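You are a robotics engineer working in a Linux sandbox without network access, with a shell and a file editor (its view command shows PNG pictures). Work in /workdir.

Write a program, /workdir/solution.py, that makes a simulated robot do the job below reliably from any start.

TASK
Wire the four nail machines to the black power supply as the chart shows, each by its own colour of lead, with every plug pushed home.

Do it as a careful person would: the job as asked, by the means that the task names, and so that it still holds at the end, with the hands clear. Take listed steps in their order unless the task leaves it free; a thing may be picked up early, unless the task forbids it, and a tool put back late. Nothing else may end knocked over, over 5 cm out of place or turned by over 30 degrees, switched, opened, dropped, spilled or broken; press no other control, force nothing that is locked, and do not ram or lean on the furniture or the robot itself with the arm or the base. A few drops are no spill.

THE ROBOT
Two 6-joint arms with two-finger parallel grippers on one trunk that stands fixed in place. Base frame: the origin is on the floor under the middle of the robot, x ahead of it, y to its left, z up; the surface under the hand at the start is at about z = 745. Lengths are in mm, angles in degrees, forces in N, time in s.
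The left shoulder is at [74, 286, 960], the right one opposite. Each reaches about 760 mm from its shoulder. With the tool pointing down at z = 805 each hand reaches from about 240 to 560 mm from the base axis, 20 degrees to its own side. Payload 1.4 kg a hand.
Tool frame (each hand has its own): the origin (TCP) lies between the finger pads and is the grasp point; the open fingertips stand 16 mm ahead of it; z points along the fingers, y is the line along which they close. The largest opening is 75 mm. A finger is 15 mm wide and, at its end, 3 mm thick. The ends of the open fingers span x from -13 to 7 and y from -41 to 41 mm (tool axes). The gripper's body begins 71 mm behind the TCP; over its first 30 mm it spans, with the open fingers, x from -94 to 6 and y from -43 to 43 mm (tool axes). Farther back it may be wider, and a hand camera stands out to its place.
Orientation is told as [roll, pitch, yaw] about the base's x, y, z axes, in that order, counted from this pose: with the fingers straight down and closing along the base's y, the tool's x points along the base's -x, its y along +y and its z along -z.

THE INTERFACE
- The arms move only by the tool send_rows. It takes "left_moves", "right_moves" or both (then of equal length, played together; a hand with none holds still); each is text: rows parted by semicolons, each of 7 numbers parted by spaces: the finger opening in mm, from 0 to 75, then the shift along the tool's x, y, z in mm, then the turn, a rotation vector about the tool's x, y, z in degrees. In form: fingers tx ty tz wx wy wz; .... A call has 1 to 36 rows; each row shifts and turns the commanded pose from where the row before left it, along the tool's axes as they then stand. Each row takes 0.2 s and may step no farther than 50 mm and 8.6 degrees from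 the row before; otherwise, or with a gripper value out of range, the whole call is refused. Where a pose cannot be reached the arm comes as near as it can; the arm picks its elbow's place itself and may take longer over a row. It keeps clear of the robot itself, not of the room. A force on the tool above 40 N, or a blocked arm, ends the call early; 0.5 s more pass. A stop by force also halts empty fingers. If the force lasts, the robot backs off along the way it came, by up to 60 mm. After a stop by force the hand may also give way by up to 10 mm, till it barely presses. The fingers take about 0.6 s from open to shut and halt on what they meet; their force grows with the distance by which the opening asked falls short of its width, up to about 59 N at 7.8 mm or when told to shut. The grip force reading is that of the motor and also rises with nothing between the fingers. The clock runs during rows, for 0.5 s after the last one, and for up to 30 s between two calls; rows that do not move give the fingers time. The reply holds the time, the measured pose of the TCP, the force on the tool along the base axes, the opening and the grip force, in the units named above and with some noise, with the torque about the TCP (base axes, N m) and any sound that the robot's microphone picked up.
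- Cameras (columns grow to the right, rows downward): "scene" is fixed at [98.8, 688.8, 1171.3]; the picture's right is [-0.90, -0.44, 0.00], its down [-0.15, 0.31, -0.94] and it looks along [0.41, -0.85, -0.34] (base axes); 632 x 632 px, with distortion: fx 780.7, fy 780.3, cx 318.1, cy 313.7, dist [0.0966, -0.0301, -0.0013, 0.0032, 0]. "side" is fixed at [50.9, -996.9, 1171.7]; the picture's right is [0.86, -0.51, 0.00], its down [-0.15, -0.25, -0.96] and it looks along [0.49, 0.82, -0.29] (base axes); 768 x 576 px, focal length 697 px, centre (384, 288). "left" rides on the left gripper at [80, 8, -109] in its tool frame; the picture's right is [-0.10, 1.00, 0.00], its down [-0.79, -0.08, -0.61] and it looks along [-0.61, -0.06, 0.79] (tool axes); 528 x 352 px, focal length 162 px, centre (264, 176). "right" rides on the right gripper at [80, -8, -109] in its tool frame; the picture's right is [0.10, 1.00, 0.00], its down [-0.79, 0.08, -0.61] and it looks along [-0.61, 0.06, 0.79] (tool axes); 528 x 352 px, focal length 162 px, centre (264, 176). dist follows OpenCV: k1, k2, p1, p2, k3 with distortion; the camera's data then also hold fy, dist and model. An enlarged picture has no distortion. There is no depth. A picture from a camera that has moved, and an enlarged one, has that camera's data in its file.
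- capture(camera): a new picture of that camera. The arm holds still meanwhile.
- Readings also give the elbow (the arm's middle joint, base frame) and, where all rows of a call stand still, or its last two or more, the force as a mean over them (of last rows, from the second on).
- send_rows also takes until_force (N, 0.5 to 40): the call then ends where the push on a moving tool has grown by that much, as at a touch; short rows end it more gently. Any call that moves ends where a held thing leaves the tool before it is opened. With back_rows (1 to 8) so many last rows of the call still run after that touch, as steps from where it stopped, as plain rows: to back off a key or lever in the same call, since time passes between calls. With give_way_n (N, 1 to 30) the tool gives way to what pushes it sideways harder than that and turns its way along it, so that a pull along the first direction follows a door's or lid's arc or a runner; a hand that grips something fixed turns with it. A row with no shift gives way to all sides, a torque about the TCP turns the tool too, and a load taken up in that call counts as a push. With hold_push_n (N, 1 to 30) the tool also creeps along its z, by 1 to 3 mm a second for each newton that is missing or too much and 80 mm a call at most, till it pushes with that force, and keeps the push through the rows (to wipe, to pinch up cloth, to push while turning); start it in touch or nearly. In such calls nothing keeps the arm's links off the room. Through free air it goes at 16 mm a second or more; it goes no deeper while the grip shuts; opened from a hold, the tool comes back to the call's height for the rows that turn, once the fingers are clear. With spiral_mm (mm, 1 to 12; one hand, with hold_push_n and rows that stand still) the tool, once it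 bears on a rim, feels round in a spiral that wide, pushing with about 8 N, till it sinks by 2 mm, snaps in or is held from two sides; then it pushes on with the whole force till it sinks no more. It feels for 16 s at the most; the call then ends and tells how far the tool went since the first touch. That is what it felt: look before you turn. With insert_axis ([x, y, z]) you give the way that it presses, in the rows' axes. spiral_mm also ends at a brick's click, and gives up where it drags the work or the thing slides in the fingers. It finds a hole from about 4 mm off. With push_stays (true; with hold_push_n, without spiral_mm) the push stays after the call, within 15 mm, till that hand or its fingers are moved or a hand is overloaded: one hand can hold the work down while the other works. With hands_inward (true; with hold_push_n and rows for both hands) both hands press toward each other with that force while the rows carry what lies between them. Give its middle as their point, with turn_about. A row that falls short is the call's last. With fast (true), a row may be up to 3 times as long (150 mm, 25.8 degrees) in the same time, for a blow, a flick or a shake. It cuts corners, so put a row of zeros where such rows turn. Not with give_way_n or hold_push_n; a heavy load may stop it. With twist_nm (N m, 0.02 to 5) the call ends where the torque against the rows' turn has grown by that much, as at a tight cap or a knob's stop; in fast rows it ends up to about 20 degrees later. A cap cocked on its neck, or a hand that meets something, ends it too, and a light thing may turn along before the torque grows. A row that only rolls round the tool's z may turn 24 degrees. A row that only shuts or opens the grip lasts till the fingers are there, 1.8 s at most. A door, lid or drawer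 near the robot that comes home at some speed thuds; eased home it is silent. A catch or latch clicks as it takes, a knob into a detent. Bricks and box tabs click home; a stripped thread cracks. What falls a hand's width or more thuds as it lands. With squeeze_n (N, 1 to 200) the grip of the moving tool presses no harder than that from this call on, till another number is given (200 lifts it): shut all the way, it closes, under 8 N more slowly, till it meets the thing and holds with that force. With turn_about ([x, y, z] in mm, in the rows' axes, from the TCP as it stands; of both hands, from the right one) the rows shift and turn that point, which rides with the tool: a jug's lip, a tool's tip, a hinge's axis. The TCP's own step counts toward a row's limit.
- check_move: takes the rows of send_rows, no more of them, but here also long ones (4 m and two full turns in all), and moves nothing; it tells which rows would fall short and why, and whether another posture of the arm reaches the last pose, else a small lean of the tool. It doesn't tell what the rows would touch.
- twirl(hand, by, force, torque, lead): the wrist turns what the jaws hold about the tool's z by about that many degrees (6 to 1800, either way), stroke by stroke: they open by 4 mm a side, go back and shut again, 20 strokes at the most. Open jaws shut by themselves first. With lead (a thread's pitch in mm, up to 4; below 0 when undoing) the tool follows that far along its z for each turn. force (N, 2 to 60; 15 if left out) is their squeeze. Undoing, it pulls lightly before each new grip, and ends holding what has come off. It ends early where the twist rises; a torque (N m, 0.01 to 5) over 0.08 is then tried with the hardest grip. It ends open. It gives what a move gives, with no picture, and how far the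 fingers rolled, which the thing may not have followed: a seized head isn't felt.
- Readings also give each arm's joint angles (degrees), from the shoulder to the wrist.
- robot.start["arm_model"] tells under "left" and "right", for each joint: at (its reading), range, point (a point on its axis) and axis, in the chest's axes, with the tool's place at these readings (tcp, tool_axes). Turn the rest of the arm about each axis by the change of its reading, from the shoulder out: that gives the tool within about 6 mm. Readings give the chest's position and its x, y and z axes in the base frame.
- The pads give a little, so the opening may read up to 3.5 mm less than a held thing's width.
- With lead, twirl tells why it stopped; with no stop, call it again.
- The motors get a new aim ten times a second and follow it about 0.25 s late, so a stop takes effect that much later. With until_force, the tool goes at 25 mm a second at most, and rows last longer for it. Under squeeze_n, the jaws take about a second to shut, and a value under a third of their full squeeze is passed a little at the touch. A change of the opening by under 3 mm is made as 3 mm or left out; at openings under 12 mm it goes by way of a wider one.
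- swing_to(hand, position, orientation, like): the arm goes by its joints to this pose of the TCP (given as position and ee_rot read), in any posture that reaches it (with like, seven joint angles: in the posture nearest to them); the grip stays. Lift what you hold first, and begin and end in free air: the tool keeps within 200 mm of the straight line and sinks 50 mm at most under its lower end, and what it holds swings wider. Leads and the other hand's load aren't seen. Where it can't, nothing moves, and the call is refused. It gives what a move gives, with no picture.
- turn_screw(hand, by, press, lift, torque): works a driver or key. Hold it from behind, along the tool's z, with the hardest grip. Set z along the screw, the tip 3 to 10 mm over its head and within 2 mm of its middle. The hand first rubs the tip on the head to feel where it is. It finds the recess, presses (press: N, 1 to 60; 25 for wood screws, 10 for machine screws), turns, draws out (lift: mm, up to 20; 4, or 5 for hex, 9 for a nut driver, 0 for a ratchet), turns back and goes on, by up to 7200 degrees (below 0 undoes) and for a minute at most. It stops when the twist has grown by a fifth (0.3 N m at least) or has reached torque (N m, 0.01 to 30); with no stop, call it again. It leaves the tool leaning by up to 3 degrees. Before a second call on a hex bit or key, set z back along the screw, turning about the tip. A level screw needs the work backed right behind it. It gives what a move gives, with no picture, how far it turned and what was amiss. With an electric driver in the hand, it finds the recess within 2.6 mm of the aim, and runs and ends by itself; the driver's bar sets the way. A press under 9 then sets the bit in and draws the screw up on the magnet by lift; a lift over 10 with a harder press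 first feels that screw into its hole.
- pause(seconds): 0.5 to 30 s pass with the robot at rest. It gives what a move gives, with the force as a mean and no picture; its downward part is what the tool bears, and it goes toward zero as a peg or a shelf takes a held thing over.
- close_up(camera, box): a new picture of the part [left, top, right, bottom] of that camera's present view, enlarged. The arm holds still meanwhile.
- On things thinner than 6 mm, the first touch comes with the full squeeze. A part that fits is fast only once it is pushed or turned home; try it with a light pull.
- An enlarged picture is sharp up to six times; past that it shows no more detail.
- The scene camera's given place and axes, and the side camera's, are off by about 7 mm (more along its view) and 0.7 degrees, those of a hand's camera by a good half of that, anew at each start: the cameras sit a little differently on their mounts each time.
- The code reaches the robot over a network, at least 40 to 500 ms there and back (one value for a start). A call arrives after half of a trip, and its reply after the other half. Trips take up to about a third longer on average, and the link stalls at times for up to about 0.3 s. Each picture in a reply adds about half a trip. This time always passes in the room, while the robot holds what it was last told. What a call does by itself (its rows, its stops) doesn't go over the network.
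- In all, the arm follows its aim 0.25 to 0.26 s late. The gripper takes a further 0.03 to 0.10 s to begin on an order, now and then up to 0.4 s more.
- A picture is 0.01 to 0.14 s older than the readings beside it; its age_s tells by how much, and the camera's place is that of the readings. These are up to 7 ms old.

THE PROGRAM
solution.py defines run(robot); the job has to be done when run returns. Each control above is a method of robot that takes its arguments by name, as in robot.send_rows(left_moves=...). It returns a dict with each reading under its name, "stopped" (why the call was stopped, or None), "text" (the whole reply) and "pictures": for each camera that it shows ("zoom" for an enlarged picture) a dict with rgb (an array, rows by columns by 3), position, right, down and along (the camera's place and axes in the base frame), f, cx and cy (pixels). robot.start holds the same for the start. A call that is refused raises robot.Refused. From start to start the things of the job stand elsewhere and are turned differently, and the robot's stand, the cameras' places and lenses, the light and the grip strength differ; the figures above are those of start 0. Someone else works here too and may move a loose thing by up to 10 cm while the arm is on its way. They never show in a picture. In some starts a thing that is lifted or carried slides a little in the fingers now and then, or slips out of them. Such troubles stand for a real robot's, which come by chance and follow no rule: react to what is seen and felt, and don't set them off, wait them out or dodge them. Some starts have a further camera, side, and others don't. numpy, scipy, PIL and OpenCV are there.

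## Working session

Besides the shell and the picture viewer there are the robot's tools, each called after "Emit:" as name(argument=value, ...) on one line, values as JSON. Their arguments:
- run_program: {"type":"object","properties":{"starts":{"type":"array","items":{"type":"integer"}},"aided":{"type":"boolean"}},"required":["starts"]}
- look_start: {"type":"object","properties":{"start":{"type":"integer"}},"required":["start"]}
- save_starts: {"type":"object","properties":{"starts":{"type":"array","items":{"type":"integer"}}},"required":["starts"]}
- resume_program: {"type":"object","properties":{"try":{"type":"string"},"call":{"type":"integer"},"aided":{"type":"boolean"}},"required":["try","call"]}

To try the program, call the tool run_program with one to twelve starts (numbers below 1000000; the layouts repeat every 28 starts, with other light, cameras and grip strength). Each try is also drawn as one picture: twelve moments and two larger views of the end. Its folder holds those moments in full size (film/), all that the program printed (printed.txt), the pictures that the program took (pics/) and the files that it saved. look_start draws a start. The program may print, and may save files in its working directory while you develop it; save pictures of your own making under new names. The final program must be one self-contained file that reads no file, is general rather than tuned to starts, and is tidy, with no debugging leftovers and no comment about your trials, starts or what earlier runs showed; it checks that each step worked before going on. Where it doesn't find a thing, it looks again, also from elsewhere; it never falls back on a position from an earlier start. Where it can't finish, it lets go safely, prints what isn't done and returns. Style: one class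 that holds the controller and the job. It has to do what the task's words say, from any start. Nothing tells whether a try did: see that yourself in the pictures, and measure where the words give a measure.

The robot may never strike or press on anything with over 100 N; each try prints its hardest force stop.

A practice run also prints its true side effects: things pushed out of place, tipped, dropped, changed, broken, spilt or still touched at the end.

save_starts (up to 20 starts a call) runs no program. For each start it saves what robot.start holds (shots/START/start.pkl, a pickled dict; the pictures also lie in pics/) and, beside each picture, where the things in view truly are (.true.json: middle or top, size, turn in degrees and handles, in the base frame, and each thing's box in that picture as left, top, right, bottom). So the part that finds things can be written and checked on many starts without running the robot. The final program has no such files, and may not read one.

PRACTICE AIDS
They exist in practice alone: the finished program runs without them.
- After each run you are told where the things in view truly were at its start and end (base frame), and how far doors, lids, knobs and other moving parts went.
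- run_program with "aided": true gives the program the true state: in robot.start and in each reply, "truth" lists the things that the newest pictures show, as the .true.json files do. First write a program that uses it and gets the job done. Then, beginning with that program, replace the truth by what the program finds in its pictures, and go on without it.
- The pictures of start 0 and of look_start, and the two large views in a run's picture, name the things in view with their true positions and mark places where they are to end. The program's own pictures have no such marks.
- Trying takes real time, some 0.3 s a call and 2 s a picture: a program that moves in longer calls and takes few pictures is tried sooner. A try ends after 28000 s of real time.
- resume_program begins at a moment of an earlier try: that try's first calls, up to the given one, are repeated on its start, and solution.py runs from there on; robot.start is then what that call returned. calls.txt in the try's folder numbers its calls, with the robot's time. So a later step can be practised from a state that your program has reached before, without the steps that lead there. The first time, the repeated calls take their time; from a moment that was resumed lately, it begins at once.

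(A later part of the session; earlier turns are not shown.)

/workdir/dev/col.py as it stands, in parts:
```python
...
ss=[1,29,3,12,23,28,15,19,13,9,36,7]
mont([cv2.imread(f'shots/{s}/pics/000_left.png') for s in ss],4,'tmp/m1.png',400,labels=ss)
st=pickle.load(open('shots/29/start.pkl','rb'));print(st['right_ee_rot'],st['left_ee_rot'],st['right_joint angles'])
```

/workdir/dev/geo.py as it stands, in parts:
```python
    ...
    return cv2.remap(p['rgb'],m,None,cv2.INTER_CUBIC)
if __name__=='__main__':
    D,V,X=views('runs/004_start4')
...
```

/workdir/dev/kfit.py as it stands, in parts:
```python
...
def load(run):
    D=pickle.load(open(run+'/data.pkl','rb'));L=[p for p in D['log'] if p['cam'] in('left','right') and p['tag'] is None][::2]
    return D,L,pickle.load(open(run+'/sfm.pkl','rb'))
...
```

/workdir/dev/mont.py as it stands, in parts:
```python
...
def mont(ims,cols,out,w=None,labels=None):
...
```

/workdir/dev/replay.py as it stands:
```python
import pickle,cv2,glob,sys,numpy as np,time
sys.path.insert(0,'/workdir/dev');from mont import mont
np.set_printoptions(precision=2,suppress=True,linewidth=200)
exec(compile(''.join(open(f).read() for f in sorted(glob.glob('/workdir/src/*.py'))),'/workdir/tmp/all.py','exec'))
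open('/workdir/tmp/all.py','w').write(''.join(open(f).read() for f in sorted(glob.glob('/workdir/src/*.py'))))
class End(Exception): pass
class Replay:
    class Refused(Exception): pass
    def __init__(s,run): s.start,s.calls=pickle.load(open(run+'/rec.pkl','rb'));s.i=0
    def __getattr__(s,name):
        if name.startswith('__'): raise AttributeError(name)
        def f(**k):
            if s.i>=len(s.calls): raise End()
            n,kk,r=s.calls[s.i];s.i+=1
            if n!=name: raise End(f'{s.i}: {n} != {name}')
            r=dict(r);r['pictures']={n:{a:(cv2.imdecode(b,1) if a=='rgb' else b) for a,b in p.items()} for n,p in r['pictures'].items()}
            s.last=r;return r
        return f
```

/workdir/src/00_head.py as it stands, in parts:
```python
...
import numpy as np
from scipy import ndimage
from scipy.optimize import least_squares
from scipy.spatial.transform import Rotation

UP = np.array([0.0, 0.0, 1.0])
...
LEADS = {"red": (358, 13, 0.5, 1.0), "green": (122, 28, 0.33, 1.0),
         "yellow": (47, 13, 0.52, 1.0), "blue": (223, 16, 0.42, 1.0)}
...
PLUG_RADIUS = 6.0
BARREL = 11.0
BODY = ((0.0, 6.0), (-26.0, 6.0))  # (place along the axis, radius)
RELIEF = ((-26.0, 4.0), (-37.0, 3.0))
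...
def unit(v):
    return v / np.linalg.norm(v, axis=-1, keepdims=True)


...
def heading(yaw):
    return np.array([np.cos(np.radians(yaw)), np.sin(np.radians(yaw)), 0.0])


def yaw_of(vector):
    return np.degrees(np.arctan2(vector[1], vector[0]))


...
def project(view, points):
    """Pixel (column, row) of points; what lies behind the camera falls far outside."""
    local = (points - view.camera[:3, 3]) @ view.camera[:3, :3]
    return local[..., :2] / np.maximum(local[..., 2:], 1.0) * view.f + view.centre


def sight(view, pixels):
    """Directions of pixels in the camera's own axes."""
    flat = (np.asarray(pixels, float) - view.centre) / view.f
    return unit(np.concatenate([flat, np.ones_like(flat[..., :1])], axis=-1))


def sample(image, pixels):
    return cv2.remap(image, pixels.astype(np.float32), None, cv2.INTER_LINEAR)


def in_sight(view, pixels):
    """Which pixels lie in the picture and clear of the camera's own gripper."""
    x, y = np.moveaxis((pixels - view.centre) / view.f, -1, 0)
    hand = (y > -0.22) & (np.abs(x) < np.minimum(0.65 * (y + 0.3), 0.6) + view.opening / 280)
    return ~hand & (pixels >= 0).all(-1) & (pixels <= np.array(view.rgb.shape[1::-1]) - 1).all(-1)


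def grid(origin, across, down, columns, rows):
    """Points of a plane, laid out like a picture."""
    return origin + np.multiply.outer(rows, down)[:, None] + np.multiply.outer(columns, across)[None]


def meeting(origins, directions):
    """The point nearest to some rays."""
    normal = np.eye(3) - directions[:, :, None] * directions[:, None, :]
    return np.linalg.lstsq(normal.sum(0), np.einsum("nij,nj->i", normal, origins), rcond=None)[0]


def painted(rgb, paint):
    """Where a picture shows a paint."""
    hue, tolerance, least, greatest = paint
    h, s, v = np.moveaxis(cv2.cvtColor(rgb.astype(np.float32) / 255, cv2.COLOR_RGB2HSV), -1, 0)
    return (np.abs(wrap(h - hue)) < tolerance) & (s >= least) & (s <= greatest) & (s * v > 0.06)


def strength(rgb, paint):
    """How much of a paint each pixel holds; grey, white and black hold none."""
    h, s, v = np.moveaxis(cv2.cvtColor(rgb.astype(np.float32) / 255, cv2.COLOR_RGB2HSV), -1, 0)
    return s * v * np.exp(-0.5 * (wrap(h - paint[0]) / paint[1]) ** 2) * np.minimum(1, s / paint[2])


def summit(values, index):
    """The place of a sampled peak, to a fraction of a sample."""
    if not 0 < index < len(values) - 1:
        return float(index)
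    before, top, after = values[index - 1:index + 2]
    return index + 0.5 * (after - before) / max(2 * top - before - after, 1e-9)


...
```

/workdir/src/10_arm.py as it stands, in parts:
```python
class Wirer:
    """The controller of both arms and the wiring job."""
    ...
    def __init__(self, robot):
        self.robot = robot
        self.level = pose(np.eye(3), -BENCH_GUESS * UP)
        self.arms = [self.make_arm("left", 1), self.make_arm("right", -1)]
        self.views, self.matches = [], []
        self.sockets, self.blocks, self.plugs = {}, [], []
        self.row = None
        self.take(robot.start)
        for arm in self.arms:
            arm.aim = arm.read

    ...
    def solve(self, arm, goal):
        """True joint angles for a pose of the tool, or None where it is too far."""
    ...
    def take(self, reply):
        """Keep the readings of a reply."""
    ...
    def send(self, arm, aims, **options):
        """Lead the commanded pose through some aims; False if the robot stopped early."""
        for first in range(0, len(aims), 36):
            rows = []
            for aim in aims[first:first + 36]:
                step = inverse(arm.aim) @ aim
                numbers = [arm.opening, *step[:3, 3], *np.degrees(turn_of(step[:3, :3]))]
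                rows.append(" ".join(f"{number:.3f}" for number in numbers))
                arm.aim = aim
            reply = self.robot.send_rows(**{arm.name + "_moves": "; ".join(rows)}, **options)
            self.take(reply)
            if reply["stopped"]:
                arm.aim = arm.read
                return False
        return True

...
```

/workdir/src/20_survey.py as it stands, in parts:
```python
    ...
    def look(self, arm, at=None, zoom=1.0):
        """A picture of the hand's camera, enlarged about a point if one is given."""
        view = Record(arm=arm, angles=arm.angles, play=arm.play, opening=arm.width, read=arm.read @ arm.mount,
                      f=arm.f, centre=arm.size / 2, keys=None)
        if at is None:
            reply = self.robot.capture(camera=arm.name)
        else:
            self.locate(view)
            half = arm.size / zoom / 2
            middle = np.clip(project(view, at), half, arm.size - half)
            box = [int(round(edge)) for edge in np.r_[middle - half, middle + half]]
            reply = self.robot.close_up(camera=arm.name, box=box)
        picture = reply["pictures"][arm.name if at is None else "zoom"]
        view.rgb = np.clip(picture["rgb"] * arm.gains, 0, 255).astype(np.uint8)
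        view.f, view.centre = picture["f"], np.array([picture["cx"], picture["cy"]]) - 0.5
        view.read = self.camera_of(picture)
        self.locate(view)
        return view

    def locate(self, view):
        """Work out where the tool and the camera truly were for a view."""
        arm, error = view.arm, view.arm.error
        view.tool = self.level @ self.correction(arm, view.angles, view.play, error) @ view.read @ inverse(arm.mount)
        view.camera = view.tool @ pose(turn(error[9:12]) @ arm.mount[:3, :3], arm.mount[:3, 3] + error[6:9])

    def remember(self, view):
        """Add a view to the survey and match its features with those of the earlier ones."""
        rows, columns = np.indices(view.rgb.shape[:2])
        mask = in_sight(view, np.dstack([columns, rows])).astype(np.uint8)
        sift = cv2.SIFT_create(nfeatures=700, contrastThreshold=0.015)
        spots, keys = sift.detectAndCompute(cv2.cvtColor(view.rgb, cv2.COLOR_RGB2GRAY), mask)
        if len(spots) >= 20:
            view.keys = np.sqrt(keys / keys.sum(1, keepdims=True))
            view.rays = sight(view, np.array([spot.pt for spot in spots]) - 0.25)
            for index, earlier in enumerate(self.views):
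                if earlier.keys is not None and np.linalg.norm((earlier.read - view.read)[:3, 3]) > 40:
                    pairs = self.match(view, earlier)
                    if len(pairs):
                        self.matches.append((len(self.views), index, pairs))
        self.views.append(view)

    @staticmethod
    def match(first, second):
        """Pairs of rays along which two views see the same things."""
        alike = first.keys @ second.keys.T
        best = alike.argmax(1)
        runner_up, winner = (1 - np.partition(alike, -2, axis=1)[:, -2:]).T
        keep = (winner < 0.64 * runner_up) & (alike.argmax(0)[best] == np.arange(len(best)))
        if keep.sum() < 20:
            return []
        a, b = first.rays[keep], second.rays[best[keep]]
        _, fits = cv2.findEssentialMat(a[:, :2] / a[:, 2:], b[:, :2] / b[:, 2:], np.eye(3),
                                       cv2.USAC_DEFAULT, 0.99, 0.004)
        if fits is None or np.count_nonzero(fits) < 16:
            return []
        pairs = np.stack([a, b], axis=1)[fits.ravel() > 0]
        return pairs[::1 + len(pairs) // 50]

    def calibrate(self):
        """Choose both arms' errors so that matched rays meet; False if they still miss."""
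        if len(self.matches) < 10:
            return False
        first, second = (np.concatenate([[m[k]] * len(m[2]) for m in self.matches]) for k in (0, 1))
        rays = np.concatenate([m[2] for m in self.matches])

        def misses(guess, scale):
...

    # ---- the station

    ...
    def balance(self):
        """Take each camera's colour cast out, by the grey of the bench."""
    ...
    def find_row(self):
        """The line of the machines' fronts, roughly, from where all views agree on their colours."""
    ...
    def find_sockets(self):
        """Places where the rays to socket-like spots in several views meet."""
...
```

```bash
cd /workdir; python3 - <<'E'
import re
s=open('src/20_survey.py').read()
a=s.index('    def remember'); b=s.index('    # ---- the station')
s=s[:a]+'''    def remember(self, view):
        """Add a view to the survey and link its features with those of the earlier ones."""
        rows, columns = np.indices(view.rgb.shape[:2])
        mask = in_sight(view, np.dstack([columns, rows])).astype(np.uint8)
        sift = cv2.SIFT_create(nfeatures=800, contrastThreshold=0.015)
        spots, keys = sift.detectAndCompute(cv2.cvtColor(view.rgb, cv2.COLOR_RGB2GRAY), mask)
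        if len(spots) < 20:
            return
        view.keys = np.sqrt(keys / keys.sum(1, keepdims=True))
        view.rays = sight(view, np.array([spot.pt for spot in spots]) - 0.25)
        view.first = sum(len(earlier.rays) for earlier in self.views)
        self.links += [self.match(view, earlier) + [view.first, earlier.first] for earlier in self.views]
        self.views.append(view)

    @staticmethod
    def match(first, second):
        """Pairs of features in which two views see the same things."""
        alike = first.keys @ second.keys.T
        best = alike.argmax(1)
        runner_up, winner = (1 - np.partition(alike, -2, axis=1)[:, -2:]).T
        keep = np.flatnonzero((winner < 0.64 * runner_up) & (alike.argmax(0)[best] == np.arange(len(best))))
        pairs = np.c_[keep, best[keep]]
        if len(pairs) < 18:
            return pairs[:0]
        a, b = first.rays[pairs[:, 0]], second.rays[pairs[:, 1]]
        _, fits = cv2.findEssentialMat(a[:, :2] / a[:, 2:], b[:, :2] / b[:, 2:], np.eye(3),
                                       cv2.USAC_DEFAULT, 0.99, 0.004)
        return pairs[:0] if fits is None or np.count_nonzero(fits) < 16 else pairs[fits.ravel() > 0]

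    def tracks(self):
        """Features that were seen from three or more places: (thing, view, ray) of each sighting."""
        links, rays = np.concatenate(self.links), np.concatenate([view.rays for view in self.views])
        owner = np.repeat(np.arange(len(self.views)), [len(view.rays) for view in self.views])
        graph = sparse.coo_matrix((np.ones(len(links)), links.T), shape=(len(rays),) * 2)
        thing = sparse.csgraph.connected_components(graph, directed=False)[1]
        stand = np.unique([view.angles for view in self.views], axis=0, return_inverse=True)[1].ravel()
        views, stands = (np.bincount(np.unique(np.c_[thing, by], axis=0)[:, 0]) for by in (owner, stand[owner]))
        keep = ((stands >= 3) & (views == np.bincount(thing)))[thing]
        return np.unique(thing[keep], return_inverse=True)[1], owner[keep], rays[keep]

    def calibrate(self):
        """Choose both arms' errors so that the rays to each feature meet; False if they still miss."""
        thing, owner, rays = self.tracks()
        if len(thing) < 200:
            return False
        member = sparse.csr_matrix((np.ones(len(thing)), (thing, np.arange(len(thing)))))
        weights = np.ones((len(thing), 1))

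        def misses(guess):
            for arm, part in zip(self.arms, guess.reshape(2, -1)):
                arm.error = self.ERROR_MEAN + part * self.ERROR_SPREAD
            for view in self.views:
                self.locate(view)
            cameras = np.array([view.camera for view in self.views])[owner]
            eyes, lines = cameras[:, :3, 3], np.einsum("nij,nj->ni", cameras[:, :3, :3], rays)
            normal = (np.eye(3) * (1 + 1e-8) - lines[:, :, None] * lines[:, None, :]) * weights[:, None] ** 2
            points = np.linalg.solve((member @ normal.reshape(-1, 9)).reshape(-1, 3, 3),
                                     (member @ np.einsum("nij,nj->ni", normal, eyes))[..., None])[..., 0]
            return np.cross(lines, unit(points[thing] - eyes))

        guess = np.concatenate([(arm.error - self.ERROR_MEAN) / self.ERROR_SPREAD for arm in self.arms])
        for scale in (0.05, 0.02, 0.01, 0.005, 0.003, 0.003, 0.002, 0.002, 0.002, 0.002):
            weights = 1 / (1 + np.sum(misses(guess) ** 2, 1, keepdims=True) / (2 * scale) ** 2) / (3 * scale)
            miss = (misses(guess) * weights).ravel()
            slope = np.array([(misses(guess + 1e-4 * step) * weights).ravel() - miss
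                              for step in np.eye(len(guess))]) / 1e-4
            guess = guess - np.linalg.solve(slope @ slope.T + np.eye(len(guess)), slope @ miss + guess)
        self.dbg = np.sqrt(np.diag(np.linalg.inv(slope @ slope.T + np.eye(len(guess))))), len(thing), np.median(np.linalg.norm(misses(guess), axis=1))
        return np.median(np.linalg.norm(misses(guess), axis=1)) < 0.005

'''+s[b:]
s=s.replace("f=arm.f, centre=arm.size / 2, keys=None)","f=arm.f, centre=arm.size / 2)")
open('src/20_survey.py','w').write(s)
s=open('src/00_head.py').read()
s=s.replace("from scipy import ndimage\nfrom scipy.optimize import least_squares\n","from scipy import ndimage, sparse\n")
open('src/00_head.py','w').write(s)
s=open('src/10_arm.py').read()
s=s.replace("self.views, self.matches","self.views, self.links")
open('src/10_arm.py','w').write(s)
E
cat > dev/t1.py <<'E'
from replay import *
def feed(w,r,upto):
    while r.i<min(upto,len(r.calls)):
        n,k,_=r.calls[r.i]
        if n=='send_rows': w.take(r.send_rows())
        else:
            a=w.arms[k['camera']=='right'];w.remember(w.look(a) if n=='capture' else w.look(a,np.zeros(3),2))
def show(w):
    for a,sd in zip(w.arms,w.dbg[0].reshape(2,-1)): print('  ',np.degrees(a.error[:6]), a.error[6:9], (a.error - w.ERROR_MEAN)[9:] / w.ERROR_SPREAD[9:],'sd',np.degrees(sd*w.ERROR_SPREAD)[:6],(sd*w.ERROR_SPREAD)[6:9])
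    print(w.dbg[1:],time.process_time())
if __name__=='__main__':
  for run in sys.argv[1:]:
    r=Replay(run);w=Wirer(r)
    k=[c[0] for c in r.calls].index('close_up')-2
    feed(w,r,k);w.calibrate();show(w);w.balance();w.row=w.find_row();print(w.row)
    feed(w,r,999);w.calibrate();show(w)
    print(np.array(sorted(w.find_sockets(), key=lambda p: -p[1])).T)
E
python3 dev/t1.py runs/005_start{0,1,4}
```

```text
   [ 0.72 -0.08 -0.18  2.41  2.46  2.  ] [-1.48  3.24  7.86] [-0.91 -0.25 -0.3  -0.26  0.13 -0.2  -0.04] sd [0.2  0.32 0.5  0.54 0.16 0.32] [1.35 1.35 1.65]
   [ 0.13 -0.02 -0.12  2.    0.39 -2.12] [-0.02  2.14 -4.47] [-0.11 -0.46 -0.21 -0.11 -0.19 -0.11  0.18] sd [0.26 0.32 0.47 0.46 0.1  0.3 ] [0.93 1.03 1.28]
(790, np.float64(0.0011735726497828294)) 7.593289552
namespace(middle=array([ 492.18, -103.89,    0.  ]), ahead=array([ 1.  ,  0.03, -0.  ]), right=array([ 0.03, -1.  ,  0.  ]), half=np.float64(354.302843223944))
   [ 0.56 -0.07 -0.12  2.64  2.18  2.16] [-0.47  3.94 10.05] [-1.68 -1.11 -0.33 -0.36 -0.43  0.16 -0.33] sd [0.08 0.22 0.34 0.33 0.07 0.29] [0.62 0.77 0.95]
   [ 0.46  0.36 -0.58  2.38  0.37 -2.19] [ 0.08  2.47 -4.65] [-0.12 -0.74 -0.19 -0.41 -0.45 -0.23  0.72] sd [0.1  0.21 0.27 0.28 0.04 0.28] [0.46 0.69 0.67]
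(4477, np.float64(0.001239063399214568)) 28.936289641
[[ 496.79  502.55  568.72  569.82  571.64  573.31  518.55]
 [ 254.32  104.4   -25.68  -67.81 -109.96 -152.05 -286.91]
 [  32.12   31.47   31.07   31.61   31.72   31.71   32.34]]
   [-2.49  0.2   0.17 -0.07 -2.82  0.76] [-2.66  1.93  4.63] [-0.26  0.67 -0.17  0.25 -0.07 -0.25 -0.83] sd [0.16 0.28 0.44 0.43 0.07 0.29] [0.82 0.93 1.05]
   [ 1.21  0.12 -0.18 -3.42 -0.04 -0.24] [-0.36  1.85  6.01] [-0.23  0.55 -0.15 -0.03 -1.38  0.22 -0.04] sd [0.17 0.31 0.46 0.42 0.07 0.3 ] [1.23 1.48 1.75]
(1734, np.float64(0.0010819017545964761)) 38.029991178
namespace(middle=array([421.56, 428.51,   0.  ]), ahead=array([ 0.64,  0.77, -0.  ]), right=array([ 0.77, -0.64,  0.  ]), half=np.float64(326.527951579923))
   [-2.56  0.25  0.33 -0.05 -2.89  0.72] [-3.54  2.38  4.49] [-0.15  0.49 -0.22 -0.02 -0.48  0.09 -0.02] sd [0.14 0.2  0.26 0.27 0.04 0.28] [0.54 0.72 0.81]
   [ 1.3   0.19 -0.15 -3.38 -0.06 -0.23] [-1.17  1.99  5.77] [-0.16  0.66 -0.15 -0.08 -1.61  0.42  0.01] sd [0.14 0.3  0.44 0.38 0.07 0.3 ] [1.13 1.43 1.65]
(3055, np.float64(0.0012352621034721547)) 47.991422359
[[165.91 278.94 417.82 449.51 481.12 512.65 572.54]
 [689.13 590.07 547.62 519.9  492.1  464.35 332.04]
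 [ 31.26  28.92  27.52  26.97  26.54  26.2   25.29]]
   [-1.32  0.15  0.33  4.1  -0.98 -0.82] [ 1.51  4.13 -8.1 ] [-0.9   0.08 -0.27 -0.32  0.28  0.23 -0.44] sd [0.28 0.33 0.5  0.54 0.14 0.32] [1.25 1.13 1.64]
   [ 1.39  0.26 -0.08 -0.51  0.66 -3.28] [-0.34  1.11  6.34] [ 0.12  0.91 -0.19  0.34 -0.2  -0.32  0.27] sd [0.43 0.32 0.49 0.49 0.11 0.31] [1.17 1.08 1.41]
(839, np.float64(0.001025865492848027)) 58.327615984
namespace(middle=array([490.69, -24.32,   0.  ]), ahead=array([ 1.  ,  0.06, -0.  ]), right=array([ 0.06, -1.  ,  0.  ]), half=np.float64(357.796543063044))
   [-1.67  0.56  0.37  3.5  -0.94 -1.08] [ 3.59  5.22 -6.22] [-0.58  0.22 -0.33  0.83  0.02  0.34 -1.35] sd [0.07 0.2  0.23 0.23 0.05 0.28] [0.58 0.73 0.79]
   [ 1.93  0.32  0.65 -1.1   0.68 -3.28] [-0.9   1.52  4.94] [ 0.2   1.1  -0.24  0.71 -1.38 -0.47  0.62] sd [0.08 0.2  0.17 0.17 0.04 0.28] [0.55 0.7  0.8 ]
(5018, np.float64(0.0013300768901558409)) 88.595672403
[[ 487.59  496.88  566.02  569.2   572.    574.42  523.42  531.95]
 [ 333.21  183.58   55.69   13.88  -28.09  -69.92 -205.77 -354.78]
 [  25.13   24.72   24.19   24.05   24.11   24.28   25.16   26.37]]
```

```bash
cd /workdir; cat > src/30_plugs.py <<'E'
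    # ---- plugs

    @staticmethod
    def outline(view, shoulder, axis):
        """Points on a plug's silhouette: their places along the axis, the points, and outward normals."""
        side = unit(np.cross(axis, view.camera[:3, 3] - shoulder))
        angles = np.linspace(0, 2 * np.pi, 40, endpoint=False)
        circle = np.outer(np.cos(angles), side) + np.outer(np.sin(angles), np.cross(axis, side))
        hulls, kept = [], []
        for part in (BODY, RELIEF):
            points = np.concatenate([shoulder + along * axis + radius * circle for along, radius in part])
            hulls.append(points[cv2.convexHull(project(view, points).astype(np.float32), returnPoints=False)[:, 0]])
        for hull, cover, count in zip(hulls, hulls[::-1], (72, 28)):
            loop = np.vstack([hull, hull[:1]])
            way = np.r_[0, np.cumsum(np.linalg.norm(np.diff(project(view, loop), axis=0), axis=1))]
            points = np.array([np.interp(np.arange(count) * way[-1] / count, way, c) for c in loop.T]).T
            pixels = project(view, points)
            normals = unit((np.roll(pixels, -1, 0) - np.roll(pixels, 1, 0))[:, ::-1] * [1, -1])
            normals *= np.sign(np.sum(normals * (pixels - pixels.mean(0))))
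            cover = project(view, cover).astype(np.float32)
            gap = np.array([-cv2.pointPolygonTest(cover, tuple(pixel), True) for pixel in pixels])
            along = (points - shoulder) @ axis
            keep = (gap > way[-1] / count / 2) & (along > RELIEF[1][0] + 0.5)
            kept.append((along[keep], points[keep], normals[keep]))
        return [np.concatenate(column) for column in zip(*kept)]

    def fit_plug(self, views, colour, shoulder, axis, doubt, slack=0.4, search=(4, 3, 2, 1.5, 1.2, 1.2)):
        """Fit a plug's silhouette to its paint's edges in some views.

        doubt is how far the first guess may be off: along the axis, sideways and upward in mm, then in yaw
        and pitch in degrees. Every view but the first may be out of place by slack.
        """
        maps = [cv2.GaussianBlur(strength(view.rgb, LEADS[colour]), (0, 0), 0.7) for view in views]
        left = unit(np.cross(UP, axis))
        frame = np.array([axis, left, np.cross(axis, left)])
        spread = np.r_[doubt[:3], np.radians(doubt[3:]), [1e-3] * 3, [slack] * (3 * len(views) - 3)]
        state = np.zeros(len(spread))
        for span in search:
            place, way = shoulder + state[:3] @ frame, unit(axis + state[3:5] @ frame[1:])
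            normal, pull, scores = np.diag(spread ** -2), -state / spread ** 2, []
            for k, (view, paint) in enumerate(zip(views, maps)):
                own = slice(5 + 3 * k, 8 + 3 * k)
                along, points, outward = self.outline(view, place + state[own], way)
                pixels = project(view, points)
                gain = np.array([np.sum((project(view, points + d) - pixels) * outward, 1) for d in np.eye(3)]).T
                size = np.linalg.norm(gain, axis=1)
                steps = np.arange(-span - 0.5, span + 0.51, 0.125)
                values = sample(paint, pixels[:, None] + (outward * size[:, None])[:, None] * steps[:, None])
                falls = values[:, :-8] - values[:, 8:]
                best = (falls * (1 - 0.4 * (steps[4:-4] / span) ** 2)).argmax(1)
                off = np.array([summit(fall, index) for fall, index in zip(falls, best)]) * 0.125 - span
                level = max(0.1, np.median(values[:, 0])) * np.minimum(1, size / 3)
                clear = np.clip(falls[np.arange(len(best)), best] / level * 4 - 0.6, 0, 1)
                weight = clear / (1 + (off / (0.3 * span)) ** 2) ** 2 / (0.35 ** 2 + (0.5 / size) ** 2)
                slope = np.zeros((len(off), len(state)))
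                slope[:, own] = gain / size[:, None]
                slope[:, :3] = slope[:, own] @ frame.T
                slope[:, 3:5] = slope[:, 1:3] * along[:, None]
                normal += slope.T @ (slope * weight[:, None])
                pull += slope.T @ (off * weight)
                scores.append(np.mean(clear * (np.abs(off) < 0.6 + 0.4 / size)))
            state = state + np.linalg.solve(normal, pull)
        return Record(colour=colour, shoulder=shoulder + state[:3] @ frame,
                      axis=unit(axis + state[3:5] @ frame[1:]), scores=np.array(scores))

    def spot_plugs(self, view, colour):
        """The plugs of a colour that a view shows lying on the bench."""
        eye = view.camera[:3, 3]
        span = np.arange(-1.5 * eye[2] - 60, 1.5 * eye[2] + 60)
        points = grid(np.r_[eye[:2], PLUG_RADIUS], heading(0), heading(90), span, span)
        mask = sample(painted(view.rgb, LEADS[colour]).astype(np.float32), project(view, points)) > 0.5
        width = cv2.GaussianBlur(cv2.distanceTransform(mask.astype(np.uint8), cv2.DIST_L2, 5), (0, 0), 1.0)
        cores = points[(width > 3.4) & (width == ndimage.maximum_filter(width, 7))]
        paint = np.minimum(1, strength(view.rgb, LEADS[colour]) / 0.18)
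        inner = [(a, s) for a in (-3, -9, -16, -23) for s in (-4, 0, 4)] + [(a, 0) for a in (-29, -33, -37, -41)]
        outer = [(a, s) for a in (-3, -13, -23) for s in (-8.5, 8.5)] + [(a, s) for a in (-39, -43) for s in (-5, 5)]
        guesses = []
        for core in cores:
            axes = np.array([heading(yaw) for yaw in range(0, 360, 12)])[:, None, None]
            ray = unit(core - eye)
            lead = 2.5 + PLUG_RADIUS * np.abs(axes @ ray) / np.sqrt(1 - (axes @ ray) ** 2)
            sides = unit(np.cross(axes, ray))
            shoulders = core + axes * np.arange(2, 25, 3)[:, None, None]

            def held(spots, ahead=0):
                along, across = np.array(spots, float).T[..., None]
                pixels = project(view, shoulders + axes * (along + ahead) + sides * across)
                return sample(paint, pixels.reshape(-1, len(spots), 2)).mean(1).reshape(pixels.shape[:2])

            score = held(inner) - 0.5 * held(outer) - 0.5 * held([(0, -3), (0, 0), (0, 3)], lead[..., None])
            i, j = np.unravel_index(score.argmax(), score.shape)
            guesses.append((score[i, j], shoulders[i, j, 0], axes[i, 0, 0]))
        plugs = []
        for score, shoulder, axis in sorted(guesses, key=lambda guess: -guess[0])[:12]:
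            if score > 0.5 and all(np.linalg.norm(shoulder - 13 * axis - self.middle(plug)) > 11 for plug in plugs):
                plugs.append(self.fit_plug([view], colour, shoulder, axis, (6, 6, 2, 12, 3)))
                plugs[-1].shape = score
        return [plug for plug in plugs if plug.scores[0] > 0.45]

    @staticmethod
    def middle(plug):
        return plug.shoulder + plug.axis * BODY[1][0] / 2

E
cat > dev/t2.py <<'E'
from t1 import *
import os
def state(run):
    r=Replay(run);w=Wirer(r)
    if os.path.exists(run+'/w.pkl'): w.__dict__.update(pickle.load(open(run+'/w.pkl','rb')));return w
    k=[c[0] for c in r.calls].index('close_up')-2
    feed(w,r,k);w.balance();feed(w,r,999);w.calibrate();w.row=w.find_row()
    pickle.dump({k:v for k,v in w.__dict__.items() if k!='robot'},open(run+'/w.pkl','wb'));return w
def crop(w,v,p,R=34,S=260):
    c=project(v,w.middle(p));h=R*v.f/((w.middle(p)-v.camera[:3,3])@v.camera[:3,2]);k=S/2/h
    im=cv2.warpAffine(v.rgb[...,::-1],np.array([[k,0,S/2-k*c[0]],[0,k,S/2-k*c[1]]]),(S,S),flags=cv2.INTER_CUBIC)
    for q in (project(v,np.vstack([w.outline(v,p.shoulder,p.axis)[1],p.shoulder+BARREL*p.axis]))-c)*k+S/2: cv2.circle(im,tuple((q*16).astype(int)),12,(255,255,255),-1,cv2.LINE_AA,4)
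    return im
if __name__=='__main__':
    w=state(sys.argv[1]);out=[];t=time.time()
    for v in w.views[18:]:
        for c in LEADS:
            for p in w.spot_plugs(v,c): out.append((v,p))
    print(time.time()-t,len(out))
    out.sort(key=lambda o:-o[0].f/((o[1].shoulder-o[0].camera[:3,3])@o[0].camera[:3,2]))
    for v,p in out[:18]: print(p.colour,p.shoulder,round(yaw_of(p.axis)),p.scores,round(p.shape,2))
    mont([crop(w,v,p) for v,p in out[:18]],6,'tmp/m1.png')
E
python3 dev/t2.py runs/005_start4
```

```text
4.2530763149261475 69
blue [ 382.72 -152.01    3.55] -108 [0.51] 0.66
red [452.93 -45.84   2.65] 74 [0.96] 1.0
yellow [444.74 116.03   3.17] -80 [0.95] 0.99
red [452.79 -45.56   2.85] 74 [0.94] 1.0
yellow [444.9  115.93   3.41] -81 [0.97] 0.99
yellow [402.49 102.07   3.8 ] -80 [0.86] 1.0
yellow [402.85 102.53   4.15] -81 [0.8] 0.89
red [452.52 -45.38   2.96] 74 [0.93] 1.0
yellow [444.78 116.62   3.09] -80 [1.] 1.0
red [414.37 -31.8    2.81] 72 [1.] 1.0
yellow [444.55 110.29   3.45] -81 [0.86] 1.0
yellow [445.17 110.29   3.48] -81 [0.89] 1.0
red [453.6  -50.88   2.47] 71 [0.96] 1.0
red [450.76 -38.5    4.29] 76 [0.83] 0.9
yellow [444.06 122.74   3.29] -78 [0.95] 0.97
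blue [ 347.31 -116.54    3.98] 76 [0.79] 0.99
yellow [439.42 140.5    4.21] 99 [0.57] 0.83
red [453.62 -50.52   2.77] 71 [1.] 1.0
```

View /workdir/tmp/m1.png

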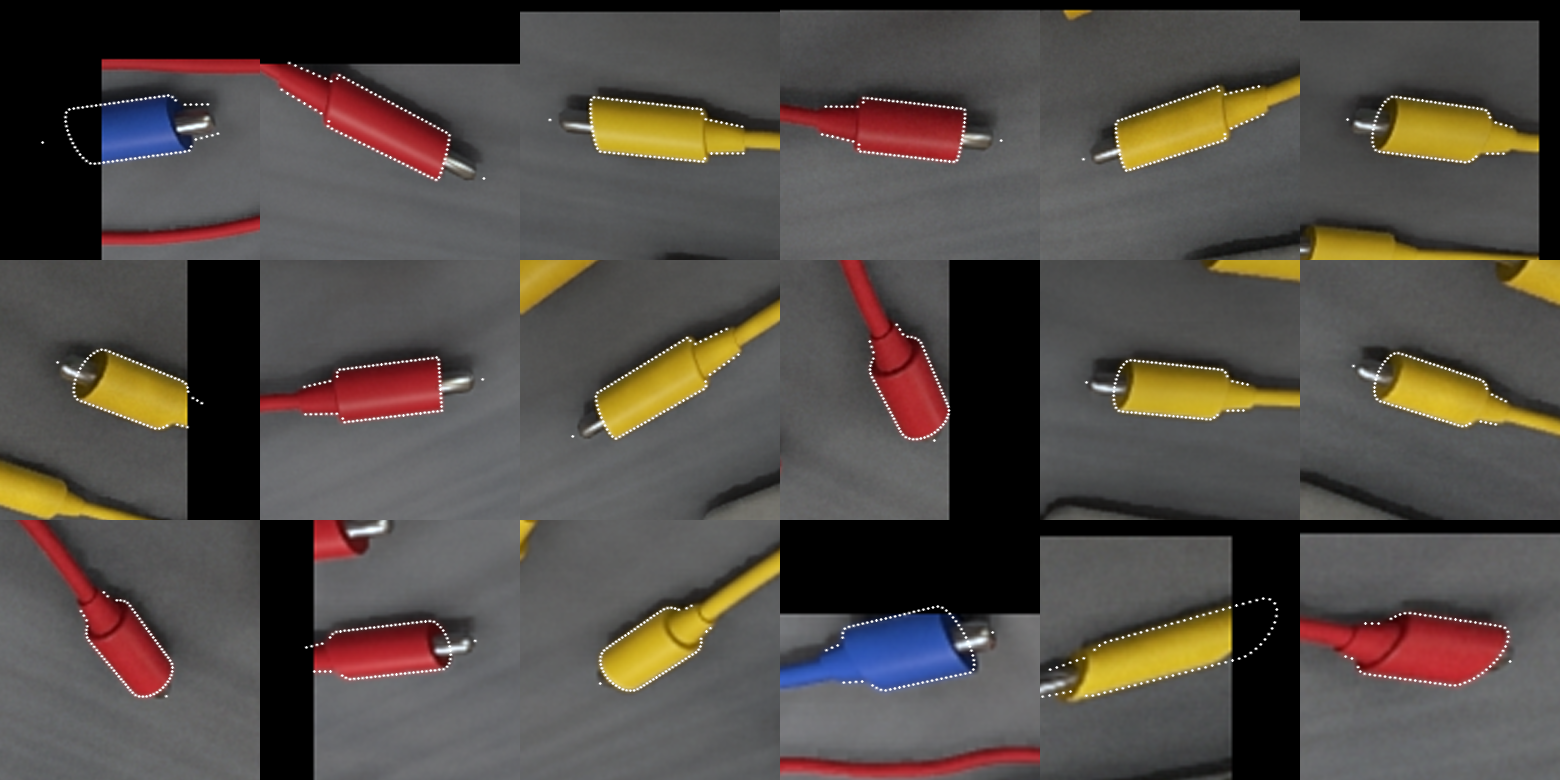

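```bash
cd /workdir; cat > dev/t3.py <<'E'
from t2 import *
for run in sys.argv[1:]:
    w=state(run);out=[]
    for v in w.views:
        for c in LEADS:
            for p in w.spot_plugs(v,c):
                if p.scores[0]>.85: out.append((v,p))
    P=[];ims=[]
    while out:
        p0=out[-1][1];g=[o for o in out if o[1].colour==p0.colour and np.linalg.norm(o[1].shoulder-p0.shoulder)<25];out=[o for o in out if not any(o is h for h in g)]
        if len(g)<3: continue
        E=np.array([v.camera[:3,3] for v,p in g]);m=meeting(E,unit(np.array([w.middle(p) for v,p in g])-E))
        p=w.fit_plug([v for v,_ in g],p0.colour,m+13*p0.axis,p0.axis,(5,5,5,10,3));P.append(w.middle(p))
        for v,_ in g:
            d=w.middle(p)-v.camera[:3,3]
            if abs(unit(d)@p.axis)<.12 and v.f/(d@v.camera[:3,2])>1.1:
                s=unit(np.cross(p.axis,d));a=np.arange(-50,15,.1);b=np.arange(-9,9,.1);px=project(v,grid(p.shoulder,p.axis,s,a,b))
                S=sample(strength(v.rgb,LEADS[p.colour]),px);S=cv2.GaussianBlur(S,(0,0),2.5);gy=np.gradient(S,axis=0);wd=(gy.argmin(0)-gy.argmax(0))*.1
                gx=np.gradient(S[[42,138]].mean(0));ims.append(sample(v.rgb,px)[...,::-1])
                print(p.colour,'L',(gx.argmin()-gx.argmax())*.1,'w',wd[[450,350,280,230,200,170,140,110,50]])
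    P=np.array(P);S=np.array(w.find_sockets());A=np.c_[np.vstack([P,S])[:,:2]-[450,0],np.ones(len(P)+len(S)),np.arange(len(P)+len(S))>=len(P)];z=np.r_[P[:,2]-6,S[:,2]]
    c=np.linalg.lstsq(A,z,rcond=None)[0];print(np.degrees(c[:2]),c[2:],z-A@c)
mont(ims[:4],2,'tmp/m1.png')
E
python3 dev/t3.py runs/005_start{0,1,4}
```

```text
[-1.18 -0.07] [-0.54 33.94] [-0.24 -0.85  0.85 -0.63 -0.31  0.08  0.52  0.57 -1.22 -0.25  0.22  0.23  0.43  0.6 ]
red L 28.400000000000002 w [12.3 12.1 12.2 12.   7.7  6.9  5.9  3.9  3.7]
yellow L 28.400000000000002 w [12.2 12.2 12.2 11.9  7.7  6.8  6.   3.9  3.7]
yellow L 28.700000000000003 w [12.3 12.5 12.3 11.7  7.5  6.8  5.8  3.8  3.8]
[-0.85 -0.03] [-5.44 32.86] [-0.44 -0.67  0.16  0.22  0.72  0.38 -0.37  0.2   0.09  0.1   0.05 -0.52 -0.12  0.2 ]
yellow L 28.6 w [12.2 12.3 12.3 11.9  7.4  6.6  5.9  3.8  3.8]
red L 28.200000000000003 w [12.1 12.  12.2 12.   7.7  6.9  6.1  3.2  0.7]
red L 28.1 w [12.2 12.1 12.1 11.8  7.8  6.9  6.2  4.   3.8]
red L 28.6 w [12.3 12.3 12.3 11.8  7.5  6.7  5.9  3.8  3.7]
red L 28.400000000000002 w [12.3 12.1 12.2 11.5  7.7  6.8  5.9  4.1  4.4]
[ 4.52 -0.74] [ 0.29 16.44] [-5.15 -2.67 -0.83 -8.8  -4.7   2.5   1.94  6.24 11.48 -3.93  5.55 -3.35 -2.62 -1.99  8.58 -0.53 -1.71]
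```

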